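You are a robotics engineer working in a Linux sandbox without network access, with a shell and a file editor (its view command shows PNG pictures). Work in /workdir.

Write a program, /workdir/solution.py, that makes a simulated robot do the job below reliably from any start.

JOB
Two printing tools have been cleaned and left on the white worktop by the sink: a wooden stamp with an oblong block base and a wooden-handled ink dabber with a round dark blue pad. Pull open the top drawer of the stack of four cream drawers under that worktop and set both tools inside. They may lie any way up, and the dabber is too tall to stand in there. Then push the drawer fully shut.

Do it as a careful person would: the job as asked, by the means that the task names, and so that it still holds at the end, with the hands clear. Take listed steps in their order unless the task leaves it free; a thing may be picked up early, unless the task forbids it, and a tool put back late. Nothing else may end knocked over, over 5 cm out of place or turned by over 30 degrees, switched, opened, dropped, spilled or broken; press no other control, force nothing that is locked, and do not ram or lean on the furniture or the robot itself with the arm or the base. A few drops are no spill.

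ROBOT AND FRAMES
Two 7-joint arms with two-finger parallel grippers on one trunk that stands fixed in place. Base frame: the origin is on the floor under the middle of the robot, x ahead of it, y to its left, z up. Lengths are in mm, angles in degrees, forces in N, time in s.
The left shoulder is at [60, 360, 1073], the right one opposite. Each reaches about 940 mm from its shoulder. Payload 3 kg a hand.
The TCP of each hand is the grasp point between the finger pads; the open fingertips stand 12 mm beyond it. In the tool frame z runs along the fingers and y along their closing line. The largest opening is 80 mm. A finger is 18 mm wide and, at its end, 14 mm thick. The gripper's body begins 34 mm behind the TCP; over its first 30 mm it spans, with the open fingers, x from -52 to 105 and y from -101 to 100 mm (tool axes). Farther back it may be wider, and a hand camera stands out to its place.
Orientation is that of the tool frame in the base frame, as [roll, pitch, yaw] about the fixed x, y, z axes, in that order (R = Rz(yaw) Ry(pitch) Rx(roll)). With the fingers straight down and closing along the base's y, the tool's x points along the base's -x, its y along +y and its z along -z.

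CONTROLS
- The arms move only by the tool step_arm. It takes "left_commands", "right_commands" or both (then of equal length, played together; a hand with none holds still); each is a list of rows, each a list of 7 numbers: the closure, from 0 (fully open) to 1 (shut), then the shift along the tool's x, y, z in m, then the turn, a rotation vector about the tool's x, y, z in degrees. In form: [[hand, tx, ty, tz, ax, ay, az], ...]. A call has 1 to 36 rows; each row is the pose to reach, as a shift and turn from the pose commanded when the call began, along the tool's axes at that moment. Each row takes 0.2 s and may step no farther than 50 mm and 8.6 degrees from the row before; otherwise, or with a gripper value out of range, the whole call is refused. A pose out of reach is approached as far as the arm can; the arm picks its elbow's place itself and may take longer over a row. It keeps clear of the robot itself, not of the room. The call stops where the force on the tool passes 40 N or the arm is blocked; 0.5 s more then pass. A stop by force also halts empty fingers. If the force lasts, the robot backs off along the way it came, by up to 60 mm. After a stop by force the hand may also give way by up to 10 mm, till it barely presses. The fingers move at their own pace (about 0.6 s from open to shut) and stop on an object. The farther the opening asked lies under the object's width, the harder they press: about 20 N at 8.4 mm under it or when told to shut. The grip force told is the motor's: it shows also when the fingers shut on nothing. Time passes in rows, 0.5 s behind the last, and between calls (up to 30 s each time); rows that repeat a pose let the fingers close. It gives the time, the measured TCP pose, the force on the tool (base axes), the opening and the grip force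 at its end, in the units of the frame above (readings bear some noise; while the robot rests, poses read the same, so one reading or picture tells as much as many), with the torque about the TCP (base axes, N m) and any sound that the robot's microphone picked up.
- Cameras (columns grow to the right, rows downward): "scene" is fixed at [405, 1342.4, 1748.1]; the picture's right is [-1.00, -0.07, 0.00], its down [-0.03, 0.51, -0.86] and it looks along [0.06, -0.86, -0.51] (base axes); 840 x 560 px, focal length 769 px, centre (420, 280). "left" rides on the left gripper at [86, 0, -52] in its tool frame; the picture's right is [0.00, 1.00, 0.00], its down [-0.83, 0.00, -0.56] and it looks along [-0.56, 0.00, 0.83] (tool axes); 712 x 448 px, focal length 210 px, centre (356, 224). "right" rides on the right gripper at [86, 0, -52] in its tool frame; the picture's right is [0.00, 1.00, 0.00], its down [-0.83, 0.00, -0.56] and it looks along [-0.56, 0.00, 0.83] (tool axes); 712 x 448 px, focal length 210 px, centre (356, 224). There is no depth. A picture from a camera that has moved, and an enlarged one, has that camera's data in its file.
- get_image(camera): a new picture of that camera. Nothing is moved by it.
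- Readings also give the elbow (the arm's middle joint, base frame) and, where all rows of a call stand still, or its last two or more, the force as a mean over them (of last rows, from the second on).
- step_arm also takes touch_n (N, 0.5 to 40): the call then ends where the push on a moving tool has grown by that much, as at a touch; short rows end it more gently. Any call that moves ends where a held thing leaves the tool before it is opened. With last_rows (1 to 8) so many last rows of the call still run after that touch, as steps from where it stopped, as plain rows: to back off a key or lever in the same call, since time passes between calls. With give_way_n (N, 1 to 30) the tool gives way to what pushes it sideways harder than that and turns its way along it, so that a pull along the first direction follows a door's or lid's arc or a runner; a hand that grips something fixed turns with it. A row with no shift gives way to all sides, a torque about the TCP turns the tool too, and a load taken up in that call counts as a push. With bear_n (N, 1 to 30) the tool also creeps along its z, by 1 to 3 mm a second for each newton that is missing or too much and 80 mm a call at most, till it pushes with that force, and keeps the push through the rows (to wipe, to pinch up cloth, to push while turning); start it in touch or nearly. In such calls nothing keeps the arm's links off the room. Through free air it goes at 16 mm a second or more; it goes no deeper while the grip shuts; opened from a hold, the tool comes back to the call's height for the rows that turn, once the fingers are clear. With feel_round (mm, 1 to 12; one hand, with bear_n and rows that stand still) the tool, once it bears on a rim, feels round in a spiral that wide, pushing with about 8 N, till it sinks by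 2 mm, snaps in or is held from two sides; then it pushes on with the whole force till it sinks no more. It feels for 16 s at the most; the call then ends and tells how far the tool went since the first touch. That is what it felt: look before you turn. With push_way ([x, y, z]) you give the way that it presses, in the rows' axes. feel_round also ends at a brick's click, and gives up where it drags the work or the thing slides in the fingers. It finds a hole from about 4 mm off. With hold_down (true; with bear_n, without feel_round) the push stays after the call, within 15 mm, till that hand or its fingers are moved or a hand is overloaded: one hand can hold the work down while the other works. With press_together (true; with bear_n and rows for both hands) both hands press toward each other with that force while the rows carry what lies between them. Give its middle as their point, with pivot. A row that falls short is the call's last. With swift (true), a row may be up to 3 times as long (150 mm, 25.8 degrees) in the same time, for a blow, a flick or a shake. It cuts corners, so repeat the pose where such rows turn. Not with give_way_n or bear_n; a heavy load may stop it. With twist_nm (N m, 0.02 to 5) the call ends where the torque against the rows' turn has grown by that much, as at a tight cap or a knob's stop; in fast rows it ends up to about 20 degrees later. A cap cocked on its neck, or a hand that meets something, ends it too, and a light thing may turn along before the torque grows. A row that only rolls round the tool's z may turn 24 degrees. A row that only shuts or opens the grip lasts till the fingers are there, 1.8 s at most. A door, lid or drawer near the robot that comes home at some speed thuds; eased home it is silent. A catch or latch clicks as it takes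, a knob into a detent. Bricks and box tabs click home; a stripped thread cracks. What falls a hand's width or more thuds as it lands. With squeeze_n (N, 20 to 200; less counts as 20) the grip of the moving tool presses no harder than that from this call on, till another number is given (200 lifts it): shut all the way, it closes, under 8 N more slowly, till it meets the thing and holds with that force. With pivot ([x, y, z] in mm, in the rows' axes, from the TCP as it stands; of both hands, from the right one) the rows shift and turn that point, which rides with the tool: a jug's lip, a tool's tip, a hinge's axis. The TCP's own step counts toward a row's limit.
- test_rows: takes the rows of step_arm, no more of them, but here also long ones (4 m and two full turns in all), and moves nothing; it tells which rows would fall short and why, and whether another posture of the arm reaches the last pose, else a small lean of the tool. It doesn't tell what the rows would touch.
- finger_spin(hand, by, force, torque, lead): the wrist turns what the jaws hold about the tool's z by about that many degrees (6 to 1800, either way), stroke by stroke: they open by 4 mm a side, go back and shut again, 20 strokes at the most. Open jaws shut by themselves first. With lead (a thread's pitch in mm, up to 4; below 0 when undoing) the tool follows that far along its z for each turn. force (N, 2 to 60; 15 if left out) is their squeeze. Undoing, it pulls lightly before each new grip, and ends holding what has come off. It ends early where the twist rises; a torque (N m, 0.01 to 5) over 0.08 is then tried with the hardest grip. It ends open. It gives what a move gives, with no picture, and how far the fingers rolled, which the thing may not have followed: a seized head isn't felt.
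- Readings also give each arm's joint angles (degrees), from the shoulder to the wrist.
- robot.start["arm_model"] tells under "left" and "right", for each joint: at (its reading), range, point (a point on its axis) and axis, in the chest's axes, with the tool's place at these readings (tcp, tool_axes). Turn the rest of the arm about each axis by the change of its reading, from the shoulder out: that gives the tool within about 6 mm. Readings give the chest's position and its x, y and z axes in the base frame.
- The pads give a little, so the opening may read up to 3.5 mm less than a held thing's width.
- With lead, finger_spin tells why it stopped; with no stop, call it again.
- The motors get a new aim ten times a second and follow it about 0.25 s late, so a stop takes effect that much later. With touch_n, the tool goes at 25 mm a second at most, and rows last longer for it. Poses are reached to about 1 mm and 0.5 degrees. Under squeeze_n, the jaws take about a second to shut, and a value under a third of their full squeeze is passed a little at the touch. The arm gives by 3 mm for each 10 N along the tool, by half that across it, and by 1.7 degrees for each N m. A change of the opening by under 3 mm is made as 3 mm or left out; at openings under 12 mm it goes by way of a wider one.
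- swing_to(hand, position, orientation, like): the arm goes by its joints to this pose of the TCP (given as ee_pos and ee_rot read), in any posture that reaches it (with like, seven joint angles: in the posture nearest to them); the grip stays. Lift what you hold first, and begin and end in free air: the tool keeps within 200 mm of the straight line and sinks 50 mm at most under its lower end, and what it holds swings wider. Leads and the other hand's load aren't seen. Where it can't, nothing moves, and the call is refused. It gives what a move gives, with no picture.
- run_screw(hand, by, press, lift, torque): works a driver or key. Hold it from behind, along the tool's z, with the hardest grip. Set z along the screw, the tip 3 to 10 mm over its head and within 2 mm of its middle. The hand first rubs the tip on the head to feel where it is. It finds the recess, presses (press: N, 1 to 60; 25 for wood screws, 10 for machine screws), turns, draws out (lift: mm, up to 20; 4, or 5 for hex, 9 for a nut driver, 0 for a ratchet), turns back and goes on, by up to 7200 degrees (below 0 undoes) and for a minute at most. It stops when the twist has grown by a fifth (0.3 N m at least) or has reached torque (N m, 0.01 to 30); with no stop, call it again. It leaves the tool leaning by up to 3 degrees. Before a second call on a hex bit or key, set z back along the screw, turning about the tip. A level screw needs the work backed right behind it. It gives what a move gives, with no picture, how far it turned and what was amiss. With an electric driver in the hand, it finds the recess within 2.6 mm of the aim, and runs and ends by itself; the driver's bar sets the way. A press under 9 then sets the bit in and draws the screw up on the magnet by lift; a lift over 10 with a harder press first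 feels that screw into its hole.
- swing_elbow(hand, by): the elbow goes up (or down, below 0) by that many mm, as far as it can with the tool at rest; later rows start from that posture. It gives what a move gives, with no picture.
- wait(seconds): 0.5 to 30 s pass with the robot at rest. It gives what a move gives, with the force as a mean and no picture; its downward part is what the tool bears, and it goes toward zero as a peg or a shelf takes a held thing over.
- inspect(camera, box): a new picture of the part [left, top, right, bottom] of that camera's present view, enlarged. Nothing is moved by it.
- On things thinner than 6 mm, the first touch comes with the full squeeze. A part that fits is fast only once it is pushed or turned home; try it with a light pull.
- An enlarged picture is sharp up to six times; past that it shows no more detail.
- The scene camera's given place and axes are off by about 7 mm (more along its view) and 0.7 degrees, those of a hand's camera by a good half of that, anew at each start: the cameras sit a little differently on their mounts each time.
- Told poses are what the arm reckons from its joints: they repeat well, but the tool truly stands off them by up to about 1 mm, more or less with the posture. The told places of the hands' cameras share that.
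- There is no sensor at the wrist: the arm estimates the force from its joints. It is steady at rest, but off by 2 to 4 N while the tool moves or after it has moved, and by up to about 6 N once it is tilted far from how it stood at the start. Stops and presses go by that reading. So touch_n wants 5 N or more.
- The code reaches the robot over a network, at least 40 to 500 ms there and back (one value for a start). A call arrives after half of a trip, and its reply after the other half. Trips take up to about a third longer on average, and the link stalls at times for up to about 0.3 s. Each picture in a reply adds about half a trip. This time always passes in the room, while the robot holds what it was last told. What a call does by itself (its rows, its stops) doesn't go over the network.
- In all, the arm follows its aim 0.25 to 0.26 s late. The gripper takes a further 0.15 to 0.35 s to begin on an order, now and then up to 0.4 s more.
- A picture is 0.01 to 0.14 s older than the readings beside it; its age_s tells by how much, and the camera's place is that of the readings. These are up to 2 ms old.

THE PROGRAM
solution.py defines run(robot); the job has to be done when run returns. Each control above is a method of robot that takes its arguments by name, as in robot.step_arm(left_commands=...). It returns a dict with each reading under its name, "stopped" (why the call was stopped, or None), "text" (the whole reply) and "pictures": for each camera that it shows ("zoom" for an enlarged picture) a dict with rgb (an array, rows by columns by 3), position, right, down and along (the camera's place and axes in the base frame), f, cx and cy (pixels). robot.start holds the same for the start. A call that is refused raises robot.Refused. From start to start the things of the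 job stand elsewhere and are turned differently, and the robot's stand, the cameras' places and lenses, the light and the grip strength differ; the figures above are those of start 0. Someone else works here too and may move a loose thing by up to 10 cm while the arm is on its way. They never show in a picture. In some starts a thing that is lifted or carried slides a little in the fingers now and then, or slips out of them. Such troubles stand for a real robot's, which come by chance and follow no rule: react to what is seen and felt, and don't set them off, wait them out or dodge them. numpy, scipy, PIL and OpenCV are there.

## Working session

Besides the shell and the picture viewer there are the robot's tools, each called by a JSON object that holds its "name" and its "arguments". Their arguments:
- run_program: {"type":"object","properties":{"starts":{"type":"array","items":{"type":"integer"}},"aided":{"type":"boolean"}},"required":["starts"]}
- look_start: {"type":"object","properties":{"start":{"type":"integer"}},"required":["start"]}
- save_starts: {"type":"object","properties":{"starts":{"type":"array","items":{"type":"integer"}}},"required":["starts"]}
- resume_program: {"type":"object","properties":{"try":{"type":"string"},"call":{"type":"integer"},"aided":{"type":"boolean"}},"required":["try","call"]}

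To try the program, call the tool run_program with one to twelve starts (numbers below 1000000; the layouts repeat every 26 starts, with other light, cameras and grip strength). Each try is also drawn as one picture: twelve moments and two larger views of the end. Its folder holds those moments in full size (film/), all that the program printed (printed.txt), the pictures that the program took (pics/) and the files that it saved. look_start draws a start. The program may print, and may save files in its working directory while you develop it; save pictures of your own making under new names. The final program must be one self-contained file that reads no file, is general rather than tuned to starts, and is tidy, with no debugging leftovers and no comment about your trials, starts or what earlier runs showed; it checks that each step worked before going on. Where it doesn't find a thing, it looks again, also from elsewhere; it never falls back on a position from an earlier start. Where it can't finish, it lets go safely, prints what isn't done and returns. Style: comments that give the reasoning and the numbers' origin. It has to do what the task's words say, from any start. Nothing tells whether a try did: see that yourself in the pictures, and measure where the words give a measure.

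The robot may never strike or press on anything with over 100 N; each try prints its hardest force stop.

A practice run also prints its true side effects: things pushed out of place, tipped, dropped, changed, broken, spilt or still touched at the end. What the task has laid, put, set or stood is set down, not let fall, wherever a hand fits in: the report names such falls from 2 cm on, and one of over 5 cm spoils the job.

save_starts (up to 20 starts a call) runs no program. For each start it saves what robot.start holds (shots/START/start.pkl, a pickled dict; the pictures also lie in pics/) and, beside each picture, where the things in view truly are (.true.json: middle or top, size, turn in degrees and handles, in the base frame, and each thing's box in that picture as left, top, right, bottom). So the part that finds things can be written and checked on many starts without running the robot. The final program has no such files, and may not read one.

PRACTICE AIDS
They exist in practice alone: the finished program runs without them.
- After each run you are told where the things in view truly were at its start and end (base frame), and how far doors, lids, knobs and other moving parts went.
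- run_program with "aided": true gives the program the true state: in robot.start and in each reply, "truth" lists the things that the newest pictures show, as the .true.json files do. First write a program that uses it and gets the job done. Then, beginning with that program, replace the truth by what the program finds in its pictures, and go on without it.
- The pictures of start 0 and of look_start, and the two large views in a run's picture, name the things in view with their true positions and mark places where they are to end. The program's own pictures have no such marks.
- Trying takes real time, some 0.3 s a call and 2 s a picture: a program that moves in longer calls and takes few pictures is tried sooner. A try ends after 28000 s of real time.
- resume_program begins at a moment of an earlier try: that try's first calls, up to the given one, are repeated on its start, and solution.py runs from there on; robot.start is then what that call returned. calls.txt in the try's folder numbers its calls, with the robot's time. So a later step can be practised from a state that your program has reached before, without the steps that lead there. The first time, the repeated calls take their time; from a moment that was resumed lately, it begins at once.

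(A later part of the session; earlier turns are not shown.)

```bash
cd /workdir && head -c 29000 src/50_job.py
```

```text
# ------------------------------------------------------------------------------------ the job

# 300 mm leave room to lean the hand while it lays the dabber down; under 230 mm it no longer
# fits between the worktop and the drawer's front.
OPENINGS = (230, 250, 275, 300)
BAR_GAP = 34        # the fingers' opening round the bar
HANDLE_Z = 50       # both tools have their handle this far over their foot
# Joint angles from which the search for a posture at the bar starts: elbow up, wrist flipped,
# since only then can the fingers point level so far below the shoulder.
BAR_POSTURES = np.array([(45, 45, 5, 115, -135, 70, 70), (25, 50, 35, 115, -135, 90, 60)], float)

# A drawer that opens less leaves only a slot between its front and the worktop, too narrow for a
# tool's foot. The foot then goes in from the side, between the box's rim and the worktop, with
# the knob held above the slot, and is turned down past the box's front wall. These are the foot's
# x and z and the tool's lean on that way. They leave 2 mm or more on each side in a 36 mm slot.
SLOT_WAY = ((-10.5, 852, 11), (-3.5, 852, 25), (3.5, 839, 32), (3.5, 820, 22), (2.5, 804, 17), (2.5, 778, 13))
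SLOT_LEAST = 33
SLOT_TILT = 15      # of the hand on the knob
SLOT_TCP_Z = 860    # any lower, the gripper's body meets the drawer's front

# How a hand takes the bar: its place along the bar, its slant to the side and its last pitch.
BarGrip = namedtuple("BarGrip", "hand along slant pitch")
# A way to slide the drawer: the grip, the joint angles from which to go in, the opening to reach.
Slide = namedtuple("Slide", "merit grip gate opening")
# A way to take a tool: the hand, the tool's sighting, the grasp, and that motion as tried.
Pick = namedtuple("Pick", "merit hand seen grasp trial")
# A way to set a held tool down: through free air, then slowly on to where the hand lets go,
# unless it meets that force before, then out of the slot if it is in one.
Setting = namedtuple("Setting", "merit way ending force leaving")


def ranked(plans):
    return sorted(plans, key=lambda plan: -plan[0])


class Job:
    def __init__(self, robot):
        self.robot = robot
        self.hands = [Hand(robot, side) for side in SIDES]
        self.cabinet = None
        self.opening = 0        # how far out the hand last felt the drawer's bar
        self.shut_at = None     # the same reading at the first grip, when it was shut
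        self.drawer_shut = True
        self.tools = {}         # the latest sighting of each tool, by name
        self.failed = []        # (hand, pose) of the grasps and settings that went wrong

    # The room and the ways through it.

    def other(self, hand):
        return self.hands[hand is self.hands[0]]

    def room(self, hand, opening=None, without=None):
        """The room as a hand meets it: with the other arm at home, and it and the tools padded.

        Tools in the drawer ride with it, so they are left out where its opening is given."""
        other = self.other(hand)
        # The robot won't take one arm nearer than some 60 mm to the other, whose shoulder counts too.
        things = [np.vstack([other.arm.balls(other.home, OPEN), (*other.arm.shoulder, 85)]) + (0, 0, 0, 62)]
        things += [moved(seen.pose, seen.shape.balls) + (0, 0, 0, 6)
                   for seen in self.tools.values() if seen.shape is not without and (opening is None or seen.level == TOP_Z)]
        return Room(self.cabinet, self.opening if opening is None else opening, np.vstack(things))

    def facing(self, x, y, z, tilt, heading=0):
        """A pose of the hand, given in the cabinet's frame."""
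        return self.cabinet @ Pose(np.array([x, y, z], float), pointing(heading, tilt))

    def choose_homes(self):
        """Park each arm high and near its own shoulder, off the walls and out of the other's way."""
        for hand in self.hands:
            room, plans = self.room(hand), []
            for x, y in itertools.product((330, 290), (400, 340, 280)):
                way = [Pose(np.array([x, hand.sign * y, 1280.0]), pointing(0, 0))]
                trial = hand.trial().line(way, room, OPEN)
                if trial:
                    spare = min(room.clearance(hand.arm.balls(trial.joints, OPEN)), 110)
                    plans.append((trial.merit + spare / 2 + (x + y) / 10, way))
            if not plans:
                raise Trouble(f"there is no free way to park the {hand.side} arm")
            hand.move(ranked(plans)[0][1])
            hand.home = hand.joints

    def rise(self, hand, without=None):
        """Go up to cruising height, drawing in as far as the arm's length or the other arm calls for."""
        if hand.aim.p[2] < CRUISE_Z - 5:
            room, inward = self.room(hand, without=without), unit((hand.arm.shoulder - hand.aim.p) * (1, 1, 0))
            ways = [[raised(hand.aim, CRUISE_Z).shifted(draw * inward)] for draw in (0, 40, 80, 120)]
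            ways.sort(key=lambda way: not hand.trial().line(way, room, hand.gap))
            hand.move(next((way for way in ways if hand.reaches(way)), ways[0]), step=20)

    def send_home(self, hand):
        """Swing home, so that the arm has the same posture each time; first go higher if need be."""
        if np.abs(hand.joints - hand.home).max() < 10:
            return
        self.rise(hand)
        room, home = self.room(hand), hand.arm.chain(hand.home)[0]
        for way in ([], [raised(hand.aim, 1200)], [raised(hand.aim, 1200), home]):
            if hand.trial().line(way, room, OPEN).swing(hand.home, room, OPEN):
                try:
                    hand.move(way)
                    return hand.swing(hand.home)
                except Trouble as trouble:
                    print(f"Trying another way home: {trouble}.")
        if not hand.trial().line([home], room, OPEN):
            raise Trouble(f"there is no free way home for the {hand.side} arm")
        hand.move([home])

    def park(self):
        for hand in self.hands:
            self.send_home(hand)

    # Looking.

    def go_to(self, poses):
        """Take either hand to the easiest of those poses; a hand that is out goes on. Returns the hand, or None."""
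        plans = []
        for hand, pose in itertools.product(self.hands, poses):
            trial = hand.trial().line([pose], self.room(hand), OPEN)
            if trial:
                plans.append((trial.merit - np.linalg.norm(pose.p - hand.pose.p) / 100 - angle(hand.pose, pose) / 20, hand, pose))
        if not plans:
            return None
        _, hand, pose = ranked(plans)[0]
        self.send_home(self.other(hand))
        hand.move([pose])
        return hand

    def views(self, surface):
        """Pictures of the worktop or of the open drawer's floor: from over its middle, then from each side."""
        if surface is WORKTOP:
            ys, z, stands = (30, -110, 170), 1170, ((100, 5, 0), (100, 20, 0), (40, 15, 0))
        elif self.narrow:
            # These bring the camera nearly over the slot.
            ys, z, stands = (90, 20, 160), 1040, ((30, 0, 0), (-142, 0, 180))
        else:
            ys, z, stands = (0, -90, 90), CRUISE_Z, ((-90, -10, 0), (-110, 0, 0))
        for y in ys:
            hand = self.go_to([self.facing(x, y, z, tilt, heading) for x, tilt, heading in stands])
            if hand:
                yield hand.look()

    def drawer_floor(self):
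        """The part of it that shows; from in front one sees some 60 mm in under the worktop."""
        return Surface(FLOOR_Z, (BOX_FRONT - self.opening, 60), (-BOX_Y, BOX_Y))

    def search(self, shapes, surface, views):
        """Look for tools on a surface, in one view after the other. Returns those not seen."""
        for view in views if shapes else ():
            sightings = [find_tool(shape, [view], self.cabinet, surface) for shape in shapes]
            self.tools.update({seen.shape.name: seen for seen in sightings if seen})
            shapes = [shape for shape, seen in zip(shapes, sightings) if not seen]
            if not shapes:
                break
        return shapes

    def find_the_things(self):
        views = [hand.look(self.robot.start["pictures"][hand.side]) for hand in self.hands]
        self.cabinet = find_cabinet(views)
        # Straight up and then back is free wherever the hands start, and widens their view.
        for shift in (80 * Z, -80 * X):
            if self.cabinet is None:
                for hand in self.hands:
                    hand.move([hand.aim.shifted(shift)])
                    hand.home = hand.joints
                views += [hand.look() for hand in self.hands]
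                self.cabinet = find_cabinet(views)
        if self.cabinet is None:
            raise Trouble("the worktop was not found")
        self.choose_homes()
        # From over the worktop its edge stands against the floor, and the tools are in view.
        closer = self.views(WORKTOP)
        first = list(itertools.islice(closer, 1))
        self.cabinet = find_cabinet(views + first * 2) or self.cabinet
        if len(self.search(TOOLS, WORKTOP, itertools.chain(first, closer, views))) == len(TOOLS):
            raise Trouble("neither tool was found on the worktop")

    # The drawer.

    def bar_pose(self, grip, opening):
        """The hand on the bar, a finger above and one below, its camera to the arm's own side.

        It starts nearly level, under the worktop's edge, and rolls up round the bar on the way
        out, which lifts it over the robot's platform; past 44 degrees it would meet the front."""
        sign = grip.hand.sign
        level = turn(Z, sign * grip.slant) @ np.column_stack([sign * Y, sign * Z, X])
        pitch = np.clip(10 + opening / 5, 10, grip.pitch)
        return self.cabinet @ Pose(np.array([-opening, sign * grip.along, BAR_Z]), turn(Y, pitch) @ level)

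    def way_off_bar(self, grip, opening):
        """From the bar back, up past the drawer's front and to the gate, where the arm may swing.

        A hand that is across the robot's middle rises toward it, away from the other shoulder."""
        clear, sign = self.bar_pose(grip, opening).backed(55), grip.hand.sign
        aside = sign * np.clip(-sign * clear.p[1], 0, 130) * self.cabinet.R[:, 1]
        return [clear, raised(clear, 1000).shifted(aside), self.bar_pose(grip, 140).shifted(290 * Z + aside / 2)]

    def way_to_bar(self, grip):
        return self.way_off_bar(grip, self.opening)[::-1] + [self.bar_pose(grip, self.opening)]

    def way_of_slide(self, grip, end):
        return [self.bar_pose(grip, opening) for opening in np.linspace(self.opening, end, 9)[1:]]

    def try_slide(self, trial, grip, start, end):
        """The trial, then the drawer slid from one opening to another."""
        for opening in np.linspace(start, end, int(abs(end - start) // 20) + 2)[1:]:
            if trial:
                trial = trial.line([self.bar_pose(grip, opening)], self.room(grip.hand, opening), BAR_THICK)
        return trial

    def free_travel(self):
        """How far the drawer can come out before its front is at the robot's platform."""
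        front = stuffed(*drawer_boxes(0)[0], 9)
        for opening in range(0, 400, 5):
            if box_clearance(moved(self.cabinet, front - (opening, 0, 0, 0)), TRUNK) < 0:
                break
        return opening

    def plan_slides(self, ends):
        """Ways to slide the drawer from where it is to one of those openings, the best first."""
        plans = []
        for hand, along, slant, pitch, posture in itertools.product(self.hands, (0, -40, 40), (0, -10), (30, 44), BAR_POSTURES):
            grip, room = BarGrip(hand, along, slant, pitch), self.room(hand, self.opening)
            # The shut drawer is the hardest place to reach, so the gate's posture is worked out from there.
            joints = hand.arm.solve(self.bar_pose(grip, 0), posture)
            if joints is None:
                continue
            gate = self.try_slide(Trial(hand.arm, joints), grip, 0, self.opening)
            gate = gate.line(self.way_off_bar(grip, self.opening), room, BAR_GAP)
            if not gate:
                continue
            # Then all of it is tried in the order in which the arm will do it.
            entry = Trial(hand.arm, hand.home).swing(gate.joints, room, BAR_GAP).line(self.way_to_bar(grip), room, BAR_GAP)
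            for start, end in zip([self.opening, *ends], ends):
                entry, room = self.try_slide(entry, grip, start, end), self.room(hand, end)
                whole = entry.line(self.way_off_bar(grip, end), room, BAR_GAP).swing(hand.home, room, BAR_GAP)
                if whole:
                    plans.append(Slide(end / 4 + whole.merit - abs(along) / 40, grip, gate.joints, end))
        return ranked(plans)

    def take_bar(self, grip):
        hand = grip.hand
        # The pads are 18 mm long, so a bar that they miss lies at least 12 mm farther in.
        for deeper in (0, 12, 24):
            touched = hand.feel([self.bar_pose(grip, self.opening - deeper)], 10)
            if touched:
                # The bar has met the hand's root, or the tips the front: it lies nearer than thought.
                hand.move([hand.aim.backed(20)], step=10)
            hand.set_gap(0)
            if hand.holds:
                self.opening = -self.cabinet.inverse()(hand.pose.p)[0]
                return
            hand.set_gap(BAR_GAP)
            if touched:
                break
        raise Trouble("the drawer's bar was not caught")

    def slide(self, plan):
        """Take the bar, slide the drawer as planned, let go and go home."""
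        grip, hand, end = plan.grip, plan.grip.hand, plan.opening
        hand.set_gap(BAR_GAP)
        hand.swing(plan.gate)
        if np.abs(hand.joints - plan.gate).max() > 15:
            raise Trouble(f"the {hand.side} arm came to its gate in another posture")
        try:
            hand.move(self.way_to_bar(grip)[:-1])
            self.take_bar(grip)
            if self.shut_at is None:
                self.shut_at = self.opening
            self.drawer_shut = False
            # The robot keeps its own distance from its platform, so ask how far it will go.
            while end > OPENINGS[0] and not hand.reaches(self.way_of_slide(grip, end) + self.way_off_bar(grip, end)[:2]):
                end -= 10
            try:
                # The catch takes up to 15 N and the runners 5 N, so more is a stop. To be sure of
                # meeting the one at shut, aim past it.
                way = self.way_of_slide(grip, end or self.shut_at - 10)
                stopped = hand.feel(way[:3], 25) or hand.feel(way[3:], 15)
            finally:
                self.opening = max(-self.cabinet.inverse()(hand.pose.p)[0], self.shut_at)
                # The bar's place between the pads differs by some mm from grip to grip.
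                home = end == 0 and self.opening < self.shut_at + 8
                self.drawer_shut = home and hand.heard_click
            self.drawer_shut = self.drawer_shut or (home and stopped and hand.holds)
        finally:
            hand.set_gap(BAR_GAP)
            hand.back_out(self.way_to_bar(grip))

    def work_drawer(self, ends, done):
        """Slide the drawer toward one of those openings till it is done, with another grip each time."""
        tried = []
        while not done() and len(tried) < 3:
            self.park()
            plans = self.plan_slides(ends)
            if not plans:
                raise Trouble("there is no room to slide the drawer far enough from where the robot stands")
            plan = next((plan for plan in plans if plan.grip not in tried), plans[0])
            tried.append(plan.grip)
            try:
                self.slide(plan)
            except Trouble as trouble:
                print(f"At the drawer: {trouble}.")
            self.send_home(plan.grip.hand)
            plan.grip.hand.set_gap(OPEN)
        if not done():
            raise Trouble(f"the drawer stays {self.opening:.0f} mm out")

    def open_drawer(self):
        """Open it wide; if the robot's platform is in the way of that, draw it gently up to the platform."""
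        travel = self.free_travel()
        ends = [opening for opening in OPENINGS if opening < travel - 5]
        if ends:
            self.work_drawer(ends, lambda: self.opening > OPENINGS[0] - 8)
        else:
            # The platform is modelled some 15 mm too large all round.
            self.work_drawer([travel + 30], lambda: self.opening > travel)
            self.measure_slot()

    @property
    def narrow(self):
        return self.opening < OPENINGS[0] - 8

    def measure_slot(self):
        """Count the opening from the shut drawer and touch the worktop's edge: pictures tell it only to 4 mm."""
        # The arm has given by 1.5 mm at the end of the pull.
        self.opening, self.shut_at = self.opening - self.shut_at - 1.5, 0
        slot = self.opening + TOP_FRONT - PANEL_X[1]
        if slot < SLOT_LEAST:
            raise Trouble(f"the drawer meets the robot's platform after {self.opening:.0f} mm, "
                          f"and the tools do not fit through the {slot:.0f} mm that this leaves open")
        beside = self.facing(TOP_FRONT - 25, BOX_Y, TOP_Z - 13, 0)
        hand = self.go_to([raised(beside, CRUISE_Z)])
        if hand is None:
            raise Trouble("the worktop's edge cannot be reached")
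        hand.set_gap(0)
        hand.move([beside], step=20)
        touched = hand.feel([beside.shifted(28 * self.cabinet.R[:, 0])], 7, step=1.5)
        edge = self.cabinet.inverse()(hand.pose.p)[0] + 9       # half a finger's width
        hand.move([beside, raised(beside, CRUISE_Z)], step=20)
        hand.set_gap(OPEN)
        if not touched:
            raise Trouble("the worktop's edge was not felt")
        self.cabinet = self.cabinet @ flat_pose(edge - TOP_FRONT, 0, 0)

    def shut_drawer(self):
        self.work_drawer([0], lambda: self.drawer_shut)

    # The tools.

    def distrust(self, hand, pose):
        """The cost of a pose for being like ones that went wrong, so that the next try differs."""
        return 15 * sum(who is hand and np.linalg.norm(pose.p - other.p) < 30 and angle(pose, other) < 12
                        for who, other in self.failed)

    def grasps(self, hand, seen):
        """Hand poses that take a tool by its handle with the fingers side by side, and their costs."""
        ahead = bearing(self.cabinet.R[:, 0])
        if seen.upright:
            outward = bearing(seen.pose.p - hand.arm.shoulder)
            headings, holds = [*(ahead + np.array([0, -15, 15, -30, 30, -55, 55])), outward], seen.shape.holds
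            if self.narrow:
                # Only a grip on the knob serves at the slot, and the stamp's block has to lie along the slot.
                knob = seen.pose((corners(seen.shape)[:, 2].max() - 9) * Z)
                for heading in headings if seen.shape is DABBER else bearing(seen.pose.R[:, 1]) + np.array([0, 180]):
                    for rotation in (pointing(heading, SLOT_TILT), pointing(heading + 180, -SLOT_TILT)):
                        yield abs(wrapped(heading - ahead)) / 15 - 30, Pose(knob, rotation)
        else:
            headings = bearing(seen.pose.R[:, 2]) + np.array([0, 180])
            holds = [(HANDLE_Z, tilt, 0) for tilt in (0, 15, -15, 30, -30, 45)]
        for heading, (rank, (height, tilt, short)) in itertools.product(headings, enumerate(holds)):
            place = seen.pose(height * Z)
            # The fingertips stand 12 mm beyond the grasp point and have to clear the surface.
            place[2] = max(place[2], seen.level + 18)
            grasp = Pose(place, pointing(heading, tilt)).backed(short)
            yield abs(wrapped(heading - ahead)) / 15 + 2 * rank + self.distrust(hand, grasp), grasp

    @staticmethod
    def way_to_grasp(grasp):
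        """A hover, the place from which to look again, and the grasp."""
        near = grasp.backed(100)
        return [raised(near, CRUISE_Z - 30), near, grasp]

    def plan_pick(self, sightings):
        """The best way to take one of these tools, if possible in a grip that can put it into the drawer."""
        # The stamp goes first: it stays put, while the dabber may roll into its place. At the slot
        # the dabber does, as it needs a free floor to be tipped over.
        plans, bonus = [], {DABBER.name: 20} if self.narrow else {STAMP.name: 3}
        for hand, seen in itertools.product(self.hands, sightings):
            room = self.room(hand, without=seen.shape)
            for cost, grasp in self.grasps(hand, seen):
                trial = hand.trial().line(self.way_to_grasp(grasp), room, OPEN)
                lifted = trial.line([grasp.shifted(40 * Z)], room, OPEN)
                if lifted:
                    merit = lifted.merit - cost - np.linalg.norm(grasp.p - hand.arm.shoulder) / 100 + bonus.get(seen.shape.name, 0)
                    plans.append(Pick(merit, hand, seen, grasp, trial))
        plans = ranked(plans)
        for plan in ranked(sum(([plan for plan in plans if plan.seen is seen][:10] for seen in sightings), [])):
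            if self.plan_setting(plan.hand, plan.trial, plan.seen, plan.grasp.inverse() @ plan.seen.pose, self.drawer_floor()):
                return plan
        return plans[0] if plans else None

    def follow(self, hand, seen, grasp, limit):
        """Look at a tool again. Returns the new sighting and the grasp shifted along with it."""
        surface = WORKTOP if seen.level == TOP_Z else self.drawer_floor()
        again = find_tool(seen.shape, [hand.look()], self.cabinet, surface, seen)
        if again is None or again.pose.R[:, 2] @ seen.pose.R[:, 2] < np.cos(np.radians(20)):
            raise Trouble(f"the {seen.shape.name} is no longer as it was seen")
        self.tools[seen.shape.name] = again
        shift = (again.pose(HANDLE_Z * Z) - seen.pose(HANDLE_Z * Z)) * (1, 1, 0)
        if np.linalg.norm(shift) > limit:
            raise Trouble(f"the {seen.shape.name} is {np.linalg.norm(shift):.0f} mm from where it was seen")
        return again, grasp.shifted(shift)

    def pick(self, hand, seen, grasp):
        """Take a tool, looking again on the way in, as someone may have moved it. Returns its pose in the hand."""
        hand.move(self.way_to_grasp(grasp)[:2])
        seen, grasp = self.follow(hand, seen, grasp, 20)
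        hand.move([grasp.backed(60), grasp], step=15)
        seen, grasp = self.follow(hand, seen, grasp, 15)
        hand.move([grasp], step=5)
        hand.set_gap(0)
        if not hand.holds:
            raise Trouble(f"the fingers missed the {seen.shape.name}")
        # The fingers have drawn the handle to their middle.
        held = hand.pose.inverse() @ seen.pose
        return held.shifted(-held(HANDLE_Z * Z)[1] * Y)

    def settings(self, shape, held, tilt, lay, surface):
        """Groups of poses for setting a held tool down: a cost, and pairs of the first touch and the release."""
        points = held(corners(shape))
        if surface is WORKTOP:
            xs, ys = (100, 150, 200), (-150, -50, 50, 150)
        else:
            xs, ys = range(-30, int(surface.x[0]) + 30, -15), (-85, 85)
        turns = [(0, lean) for lean in (-35, -25, -15, -5)] if lay else [(h, tilt) for h in (0, -30, 30, -60, 60, -90, 90, 180)]
        for (heading, lean), y in itertools.product(turns, ys):
            height = -(points @ pointing(0, lean)[2]).min()
            touches = [self.facing(x, y, surface.z + height, lean, heading) for x in xs]
            if lay:
                # Pressed down from there, the dabber turns in the fingers about its pad's rim, so
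                # the hand keeps its distance from that rim; 19 mm up, the handle is as good as lying.
                rim = np.hypot(np.linalg.norm(held.p) - 10, 23)
                ahead = np.sqrt(rim ** 2 - 19 ** 2) - np.sqrt(max(rim ** 2 - height ** 2, 0))
                yield lean / 2, [(touch, touch.shifted(self.cabinet.R @ (ahead, 0, 19 - height))) for touch in touches]
            else:
                yield abs(heading) / 30, [(touch, touch.shifted(-2 * Z)) for touch in touches]

    def plan_setting(self, hand, start, seen, held, surface):
        """The best way, after the trial `start`, to set a held tool on a free place of a surface; None if there is none."""
        if self.narrow and surface is not WORKTOP:
            return self.plan_posting(hand, start, seen.shape, held)
        shape, grasp = seen.shape, start.pose
        room, load = self.room(hand, without=shape), moved(held, shape.balls)
        tilt = np.degrees(np.arctan2(-grasp.R[2, 0], -grasp.R[2, 2]))
        lay = shape is DABBER and seen.upright and surface is not WORKTOP

        def clearance(poses):
            near = poses[0].shifted(18 * Z)
            hands = np.vstack([moved(pose, HAND) for pose in between(near, poses[1:], 15, 10)])
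            return min(room.clearance(hands), room.clearance(moved(near, load)), 15)

        plans = []
        for cost, group in self.settings(shape, held, tilt, lay, surface):
            touch, release = max(group, key=clearance)
            near, spare = touch.shifted(18 * Z), clearance((touch, release))
            if spare < 3:
                continue
            # Low over the worktop if the other tool allows it, and turned late if the wrist does.
            for lift, late in itertools.product((35, 115), (True, False)):
                up = raised(grasp, TOP_Z + lift - (held(corners(shape)) @ grasp.R[2]).min())
                over = raised(near, up.p[2])
                way = [up, Pose(over.p, up.R) if late else over, over, near]
                trial = Trial(hand.arm, start.joints).line(way[:1], room, 25).line(way[1:], room, 25, load)
                if trial and trial.clearance > 2 and trial.slack > 8 * late:
                    merit = min(trial.clearance, spare) + trial.slack / 2 - cost - lift / 20 - self.distrust(hand, release)
                    # The dabber turns in the fingers under about 10 N.
                    plans.append(Setting(merit, way, [release], 18 if lay else 8, []))
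                    break
        return ranked(plans)[0] if plans else None

    def plan_posting(self, hand, start, shape, held):
        """The way, after the trial `start`, to pass a held tool in at the drawer's left side; None if there is none."""
        flip = flat_pose(0, 0, 180 * (start.pose.R[2, 0] > 0))      # the hand's camera may be on either side

        def holding(x, y, z, lean):
            pose = self.facing(x, y, z, lean + SLOT_TILT) @ flip
            return pose.shifted(-pose.R @ held.p)

        x, z, lean = SLOT_WAY[0]
        outside, inside = PANEL_Y + 50, BOX_Y - (40 if shape is DABBER else 110)
        way = [start.pose.shifted(35 * Z), holding(x - 35, outside, TOP_Z + 45, lean),
               holding(x - 35, outside, z, lean), holding(x, outside, z, lean)]
        ending = [pose for pose in (holding(x, inside, z, lean) for x, z, lean in SLOT_WAY) if pose.p[2] > SLOT_TCP_Z]
        # The dabber stands once it is let go. A fingertip then tips it over along the slot.
        leaving = [self.facing(TOP_FRONT - 5, inside - y, SLOT_TCP_Z + 4, 35) @ flip for y in (0, 60) if shape is DABBER]
        leaving.append((ending + leaving)[-1].backed(50))
        room, load = self.room(hand, without=shape), moved(held, shape.balls)
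        trial = Trial(hand.arm, start.joints).line(way[:1], room, 25).line(way[1:] + ending[:1], room, 25, load)
        trial = trial.line(ending[1:] + leaving, room, 25)
        return Setting(trial.merit, way, ending, 15, leaving) if trial else None

    def put(self, hand, seen, held):
        """Set a held tool into the drawer, or first nearer if the grip that reached it doesn't suit. Returns the surface."""
        for surface in (self.drawer_floor(), WORKTOP):
            plan = self.plan_setting(hand, hand.trial(), seen, held, surface)
            if plan:
                break
        else:
            raise Trouble(f"there is no way to set the {seen.shape.name} down")
        taken = hand.aim
        try:
            hand.move(plan.way[:1], step=12)
            hand.move(plan.way[1:], step=20)
            if not hand.holds:
                raise Trouble(f"the {seen.shape.name} slipped out of the fingers")
            hand.feel(plan.ending, plan.force)
            if plan.leaving and np.linalg.norm(hand.pose.p - plan.ending[-1].p) > 8:
                raise Trouble(f"the {seen.shape.name} does not pass the slot")
        except Trouble:
            if hand.holds:
                # Never let it fall: put it back where it was taken.
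                self.failed.append((hand, plan.ending[-1]))
                hand.back_out([taken.shifted(18 * Z), *plan.way, *plan.ending])
                hand.feel([taken], 8)
            raise
        hand.set_gap(50)
        hand.move(plan.leaving, step=5)
        return surface

    def stow(self, hand, seen, grasp):
 
```

```bash
cd /workdir && tail -c +29001 src/50_job.py; cat dev/xr.py dev/x3.py dev/tail.py build.sh
```

```text
       """Take a tool, set it down and let go. Returns the surface on which to look for it first."""
        try:
            return self.put(hand, seen, self.pick(hand, seen, grasp))
        except Trouble as trouble:
            print(f"Looking again: {trouble}.")
            self.failed.append((hand, grasp))
            return WORKTOP
        finally:
            if hand.closure == 1:
                hand.set_gap(50)
            self.rise(hand, seen.shape)
            hand.set_gap(OPEN)

    def stowed(self, shape):
        seen = self.tools.get(shape.name)
        return seen is not None and seen.level == FLOOR_Z and not (shape is DABBER and seen.upright)

    def stow_tools(self):
        """Each round moves one tool and then looks where it is; spare rounds are for tools that moved or slipped."""
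        for _ in range(10):
            waiting = [seen for seen in self.tools.values() if not self.stowed(seen.shape)]
            if not waiting:
                break
            self.park()
            plan = self.plan_pick(waiting)
            if plan is None:
                raise Trouble(f"the {' and the '.join(seen.shape.name for seen in waiting)} cannot be reached")
            surface = self.stow(plan.hand, plan.seen, plan.grasp)
            del self.tools[plan.seen.shape.name]
            unseen = [shape for shape in TOOLS if shape.name not in self.tools]
            for surface in (WORKTOP, self.drawer_floor())[::1 if surface is WORKTOP else -1]:
                unseen = self.search(unseen, surface, self.views(surface))

    def leave(self):
        """Shut the drawer, unless the dabber stands in its way, and take the hands away."""
        dabber = self.tools.get(DABBER.name)
        if not (dabber and dabber.level == FLOOR_Z and dabber.upright):
            self.shut_drawer()
        self.park()

    def undone(self):
        """What is left of the job."""
        left = [f"the {shape.name} does not lie in the drawer" for shape in TOOLS if not self.stowed(shape)]
        return left + ["the drawer is not shut"] * (not self.drawer_shut)


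def run(robot):
    job = Job(robot)
    for steps in ((job.find_the_things, job.open_drawer, job.stow_tools), (job.leave,)):
        try:
            for step in steps:
                step()
        except Trouble as trouble:
            print(f"Giving up: {trouble}.")
    undone = job.undone()
    print(f"Not done: {'; '.join(undone)}." if undone else "Done: both tools are in the drawer and it is shut.")

def restore(robot, path):
    S = _pickle.load(open(path, 'rb')); now = dict(robot.start)
    robot.start = S['start']; job = Job(robot)
    for h, home, m in zip(job.hands, S['homes'], S['mounts']):
        h.read(now); h.aim = h.pose; h.home = home; h.mount = m; h.closure = 0.0 if h.gap > 78 else 1.0
    job.cabinet = Pose(*S['cab']); job.opening = S['opening']; job.shut_at = S['shut_at']; job.drawer_shut = False
    job.tools = {k: Sighting({s.name: s for s in TOOLS}[k], Pose(*v[0]), v[1], v[2], 1) for k, v in S['tools'].items()}
    return job

def _run(robot):
    job = restore(robot, '/workdir/runs/015_start18/state.pkl')
    try:
        job.measure_slot(); print('edge', job.cabinet.p, job.opening); job.stow_tools()
    except Trouble as t: print(t)
    job.leave(); print(job.undone())


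# ---- development instrumentation
import time as _time, pickle as _pickle, traceback as _tb
np.set_printoptions(precision=1, suppress=True, linewidth=200)
import builtins as _bi
_LOG = open('log.txt', 'w')
def _log(*a): _bi.print(*a, file=_LOG, flush=True)
def print(*a): _bi.print(*a); _log('!!', *a)
class _Spy:
    def __init__(s, r): s.r = r; s.start = r.start; s.Refused = r.Refused; s.n = 0; s.truth = {}; s.note(r.start)
    def note(s, rep):
        for t in rep.get('truth', []) or []: s.truth[t['name']] = t
    def __getattr__(s, name):
        f = getattr(s.r, name)
        def g(**kw):
            s.n += 1
            try: rep = f(**kw)
            except s.Refused as e: _log(f'  #{s.n} {name} REFUSED {e}'); raise
            s.note(rep)
            h = kw.get('hand') or kw.get('camera') or ('left' if 'left_commands' in kw else 'right')
            notes = [l for l in rep['text'].split('\n') if l.strip() and not l.startswith(('left_', 'right_', 'time_s', 'chest', 'stops so far')) and 'joints allow' not in l]
            if f'{h}_ee_pos' in rep and name != 'get_image':
                p = np.array(rep[f'{h}_ee_pos']); c = _JOB.cabinet.inverse()(p) if _JOB and _JOB.cabinet else p
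                try: hd = [x for x in _JOB.hands if x.side == h][0]; cl = round(_JOB.room(hd).clearance(hd.arm.balls(np.array(rep[h+"_joint angles"]), 40)[:11]))
                except Exception: cl = None
                for t in rep.get('truth', []) or []:
                    if t['name'] in ('ink dabber', 'thank you stamp') and rep[h + '_finger_gap'] < 60 and np.linalg.norm(p - t['centre']) < 90:
                        notes.insert(0, f"INHAND {Rotation.from_euler('xyz', rep[h + '_ee_rot'], degrees=True).inv().apply(np.array(t['centre']) - p)} tilt {t['tilt']}")
                if cl is not None and cl < 5 and 'touch_n' not in kw: notes.append(f'ARMCLEAR {cl}')
                _log(f'  #{s.n} {rep["time_s"]} {name} {h[0]} c{c} F{rep[h+"_force"]} gap {rep[h+"_finger_gap"]} q{[int(x) for x in rep[h+"_joint angles"]]}', {k: v for k, v in kw.items() if k == "touch_n"} or '', *notes)
            else: _log(f'  #{s.n} {name} {h}', *(notes if name != 'get_image' else []))
            return rep
        return g
_JOB = None; _SPY = None
_init = Job.__init__
def _ji(s, robot):
    global _JOB
    _init(s, robot); _JOB = s
Job.__init__ = _ji
def _wrap(cls, name, show=None):
    f = getattr(cls, name)
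    def g(s, *a, **k):
        t = _time.time(); r = f(s, *a, **k)
        _log(f'> {name} {_time.time()-t:.1f}s', show(s, r) if show else ''); return r
    setattr(cls, name, g)
def _hp(s, P): 
    c = s.cabinet.inverse() @ P
    return f'{c.p} head {bearing(np.cross(c.R[:,1],Z)):.0f} tilt {np.degrees(np.arctan2(-c.R[2,0],-c.R[2,2])):.0f}'
_wrap(Job, 'plan_slides', lambda s, r: r and (len(r), int(r[0].merit), r[0].grip.hand.side, r[0].grip[1:], r[0].gate, r[0].opening))
_wrap(Job, 'plan_pick', lambda s, r: r and (int(r.merit), r.hand.side, r.seen.shape.name, _hp(s, r.grasp)))
_wrap(Job, 'plan_setting', lambda s, r: r and (int(r.merit), _hp(s, r.way[0]), _hp(s, r.way[-1]), _hp(s, r.ending[-1])))
_ft = find_tool; _k = [0]
def find_tool(shape, views, cabinet, surface, *a):
    r = _ft(shape, views, cabinet, surface, *a); _k[0] += 1
    _pickle.dump(dict(shape=shape.name, views=[dict(rgb=v.rgb.astype(np.uint8), seen=v.seen.astype(np.uint8), p=v.camera.p, R=v.camera.R, f=v.f, centre=v.centre) for v in views], cab=tuple(cabinet), surface=tuple(surface), before=[(tuple(b.pose), b.upright, b.level) for b in a if b], truth=_SPY.truth), open(f'ft{_k[0]:02d}.pkl', 'wb'))
    t = _SPY.truth.get('ink dabber' if shape is DABBER else 'thank you stamp')
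    mid = r and r.pose(corners(shape)[:, 2].max() / 2 * Z)
    _log(f'> find{_k[0]} {shape.name} z{surface.z}:', r and f'c{cabinet.inverse()(mid)} up {r.upright} m {r.match:.2f}', r and t and f'err {mid - t["centre"]} tilt {t["tilt"]}' or '')
    return r
_fc = find_cabinet
def find_cabinet(views):
    r = _fc(views); t = _SPY.truth.get('top sink unit drawer')
    _log('> cabinet', r and (r.p, round(bearing(r.R[:, 0]), 2)), r and t and f'true bar at {r.inverse()(t["handles"][0])}'); return r
_run = run
def run(robot):
    global _SPY
    _SPY = _Spy(robot)
    try: _run(_SPY)
    except Exception: print(_tb.format_exc())
#!/bin/sh
cd /workdir; cat src/*.py > solution.py; [ "$1" = final ] || cat dev/tail.py >> solution.py; python -m py_compile solution.py
```

```bash
cd /workdir && ./build.sh && cat dev/xr.py dev/x3.py >> solution.py && python -m py_compile solution.py && echo ok
```

```text
ok
```

{"name": "resume_program", "arguments": {"try": "015_start18", "call": 20, "aided": true}}

```text
start 18: the program ran to its end; ended at 331 s after 110 calls; force stops 1, the hardest at 40 N; side effects: none; picture: runs/019_start18/film.png
truly, at the start (base frame, mm): top sink unit drawer middle [538.0, -506.0, 788.0], slid to 0.0 (shut 0.0, open 455.0); thank you stamp middle [599.0, -391.0, 945.0], turned -55.0 degrees; ink dabber middle [445.0, -610.0, 957.0], turned -104.0 degrees
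truly, at the end (base frame, mm): top sink unit drawer middle [518.0, -485.0, 788.0], slid to 29.0 (shut 0.0, open 455.0); thank you stamp middle [476.0, -313.0, 802.0], turned 45.0 degrees; ink dabber middle [528.0, -264.0, 818.0], turned -63.0 degrees
truly, parts that move: top sink unit drawer slides from 0 (shut) to 455 (open) mm: 0 at the start, 0 to 95.5 on the way, 29 at the end; second sink unit drawer slides from 0 (shut) to 455 (open) mm: 0 at the start, 0 to 0 on the way, 0 at the end; third sink unit drawer slides from 0 (shut) to 455 (open) mm: 0 at the start, 0 to 0 on the way, 0 at the end
edge [ 374.2 -336.2    0. ] 95.72708368508614
Looking again: the ink dabber is no longer as it was seen.
At the drawer: the left hand stopped early (stopped in row 1 (left hand): the force on the tool passed its limit at 40 N (the readings are from after the stop); the commanded pose is now the measured one).
Traceback (most recent call last):
  File "solution.py", line 1322, in run
    try: _run(_SPY)
         ~~~~^^^^^^
  File "solution.py", line 1339, in _run
    job.leave(); print(job.undone())
    ~~~~~~~~~^^
  File "solution.py", line 1235, in leave
    self.shut_drawer()
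    ~~~~~~~~~~~~~~~~^^
  File "solution.py", line 1013, in shut_drawer
    self.work_drawer([0], lambda: self.drawer_shut)
    ~~~~~~~~~~~~~~~~^^^^^^^^^^^^^^^^^^^^^^^^^^^^^^^
  File "solution.py", line 973, in work_drawer
    raise Trouble(f"the drawer stays {self.opening:.0f} mm out")
<run_path>.Trouble: the drawer stays 31 mm out
```

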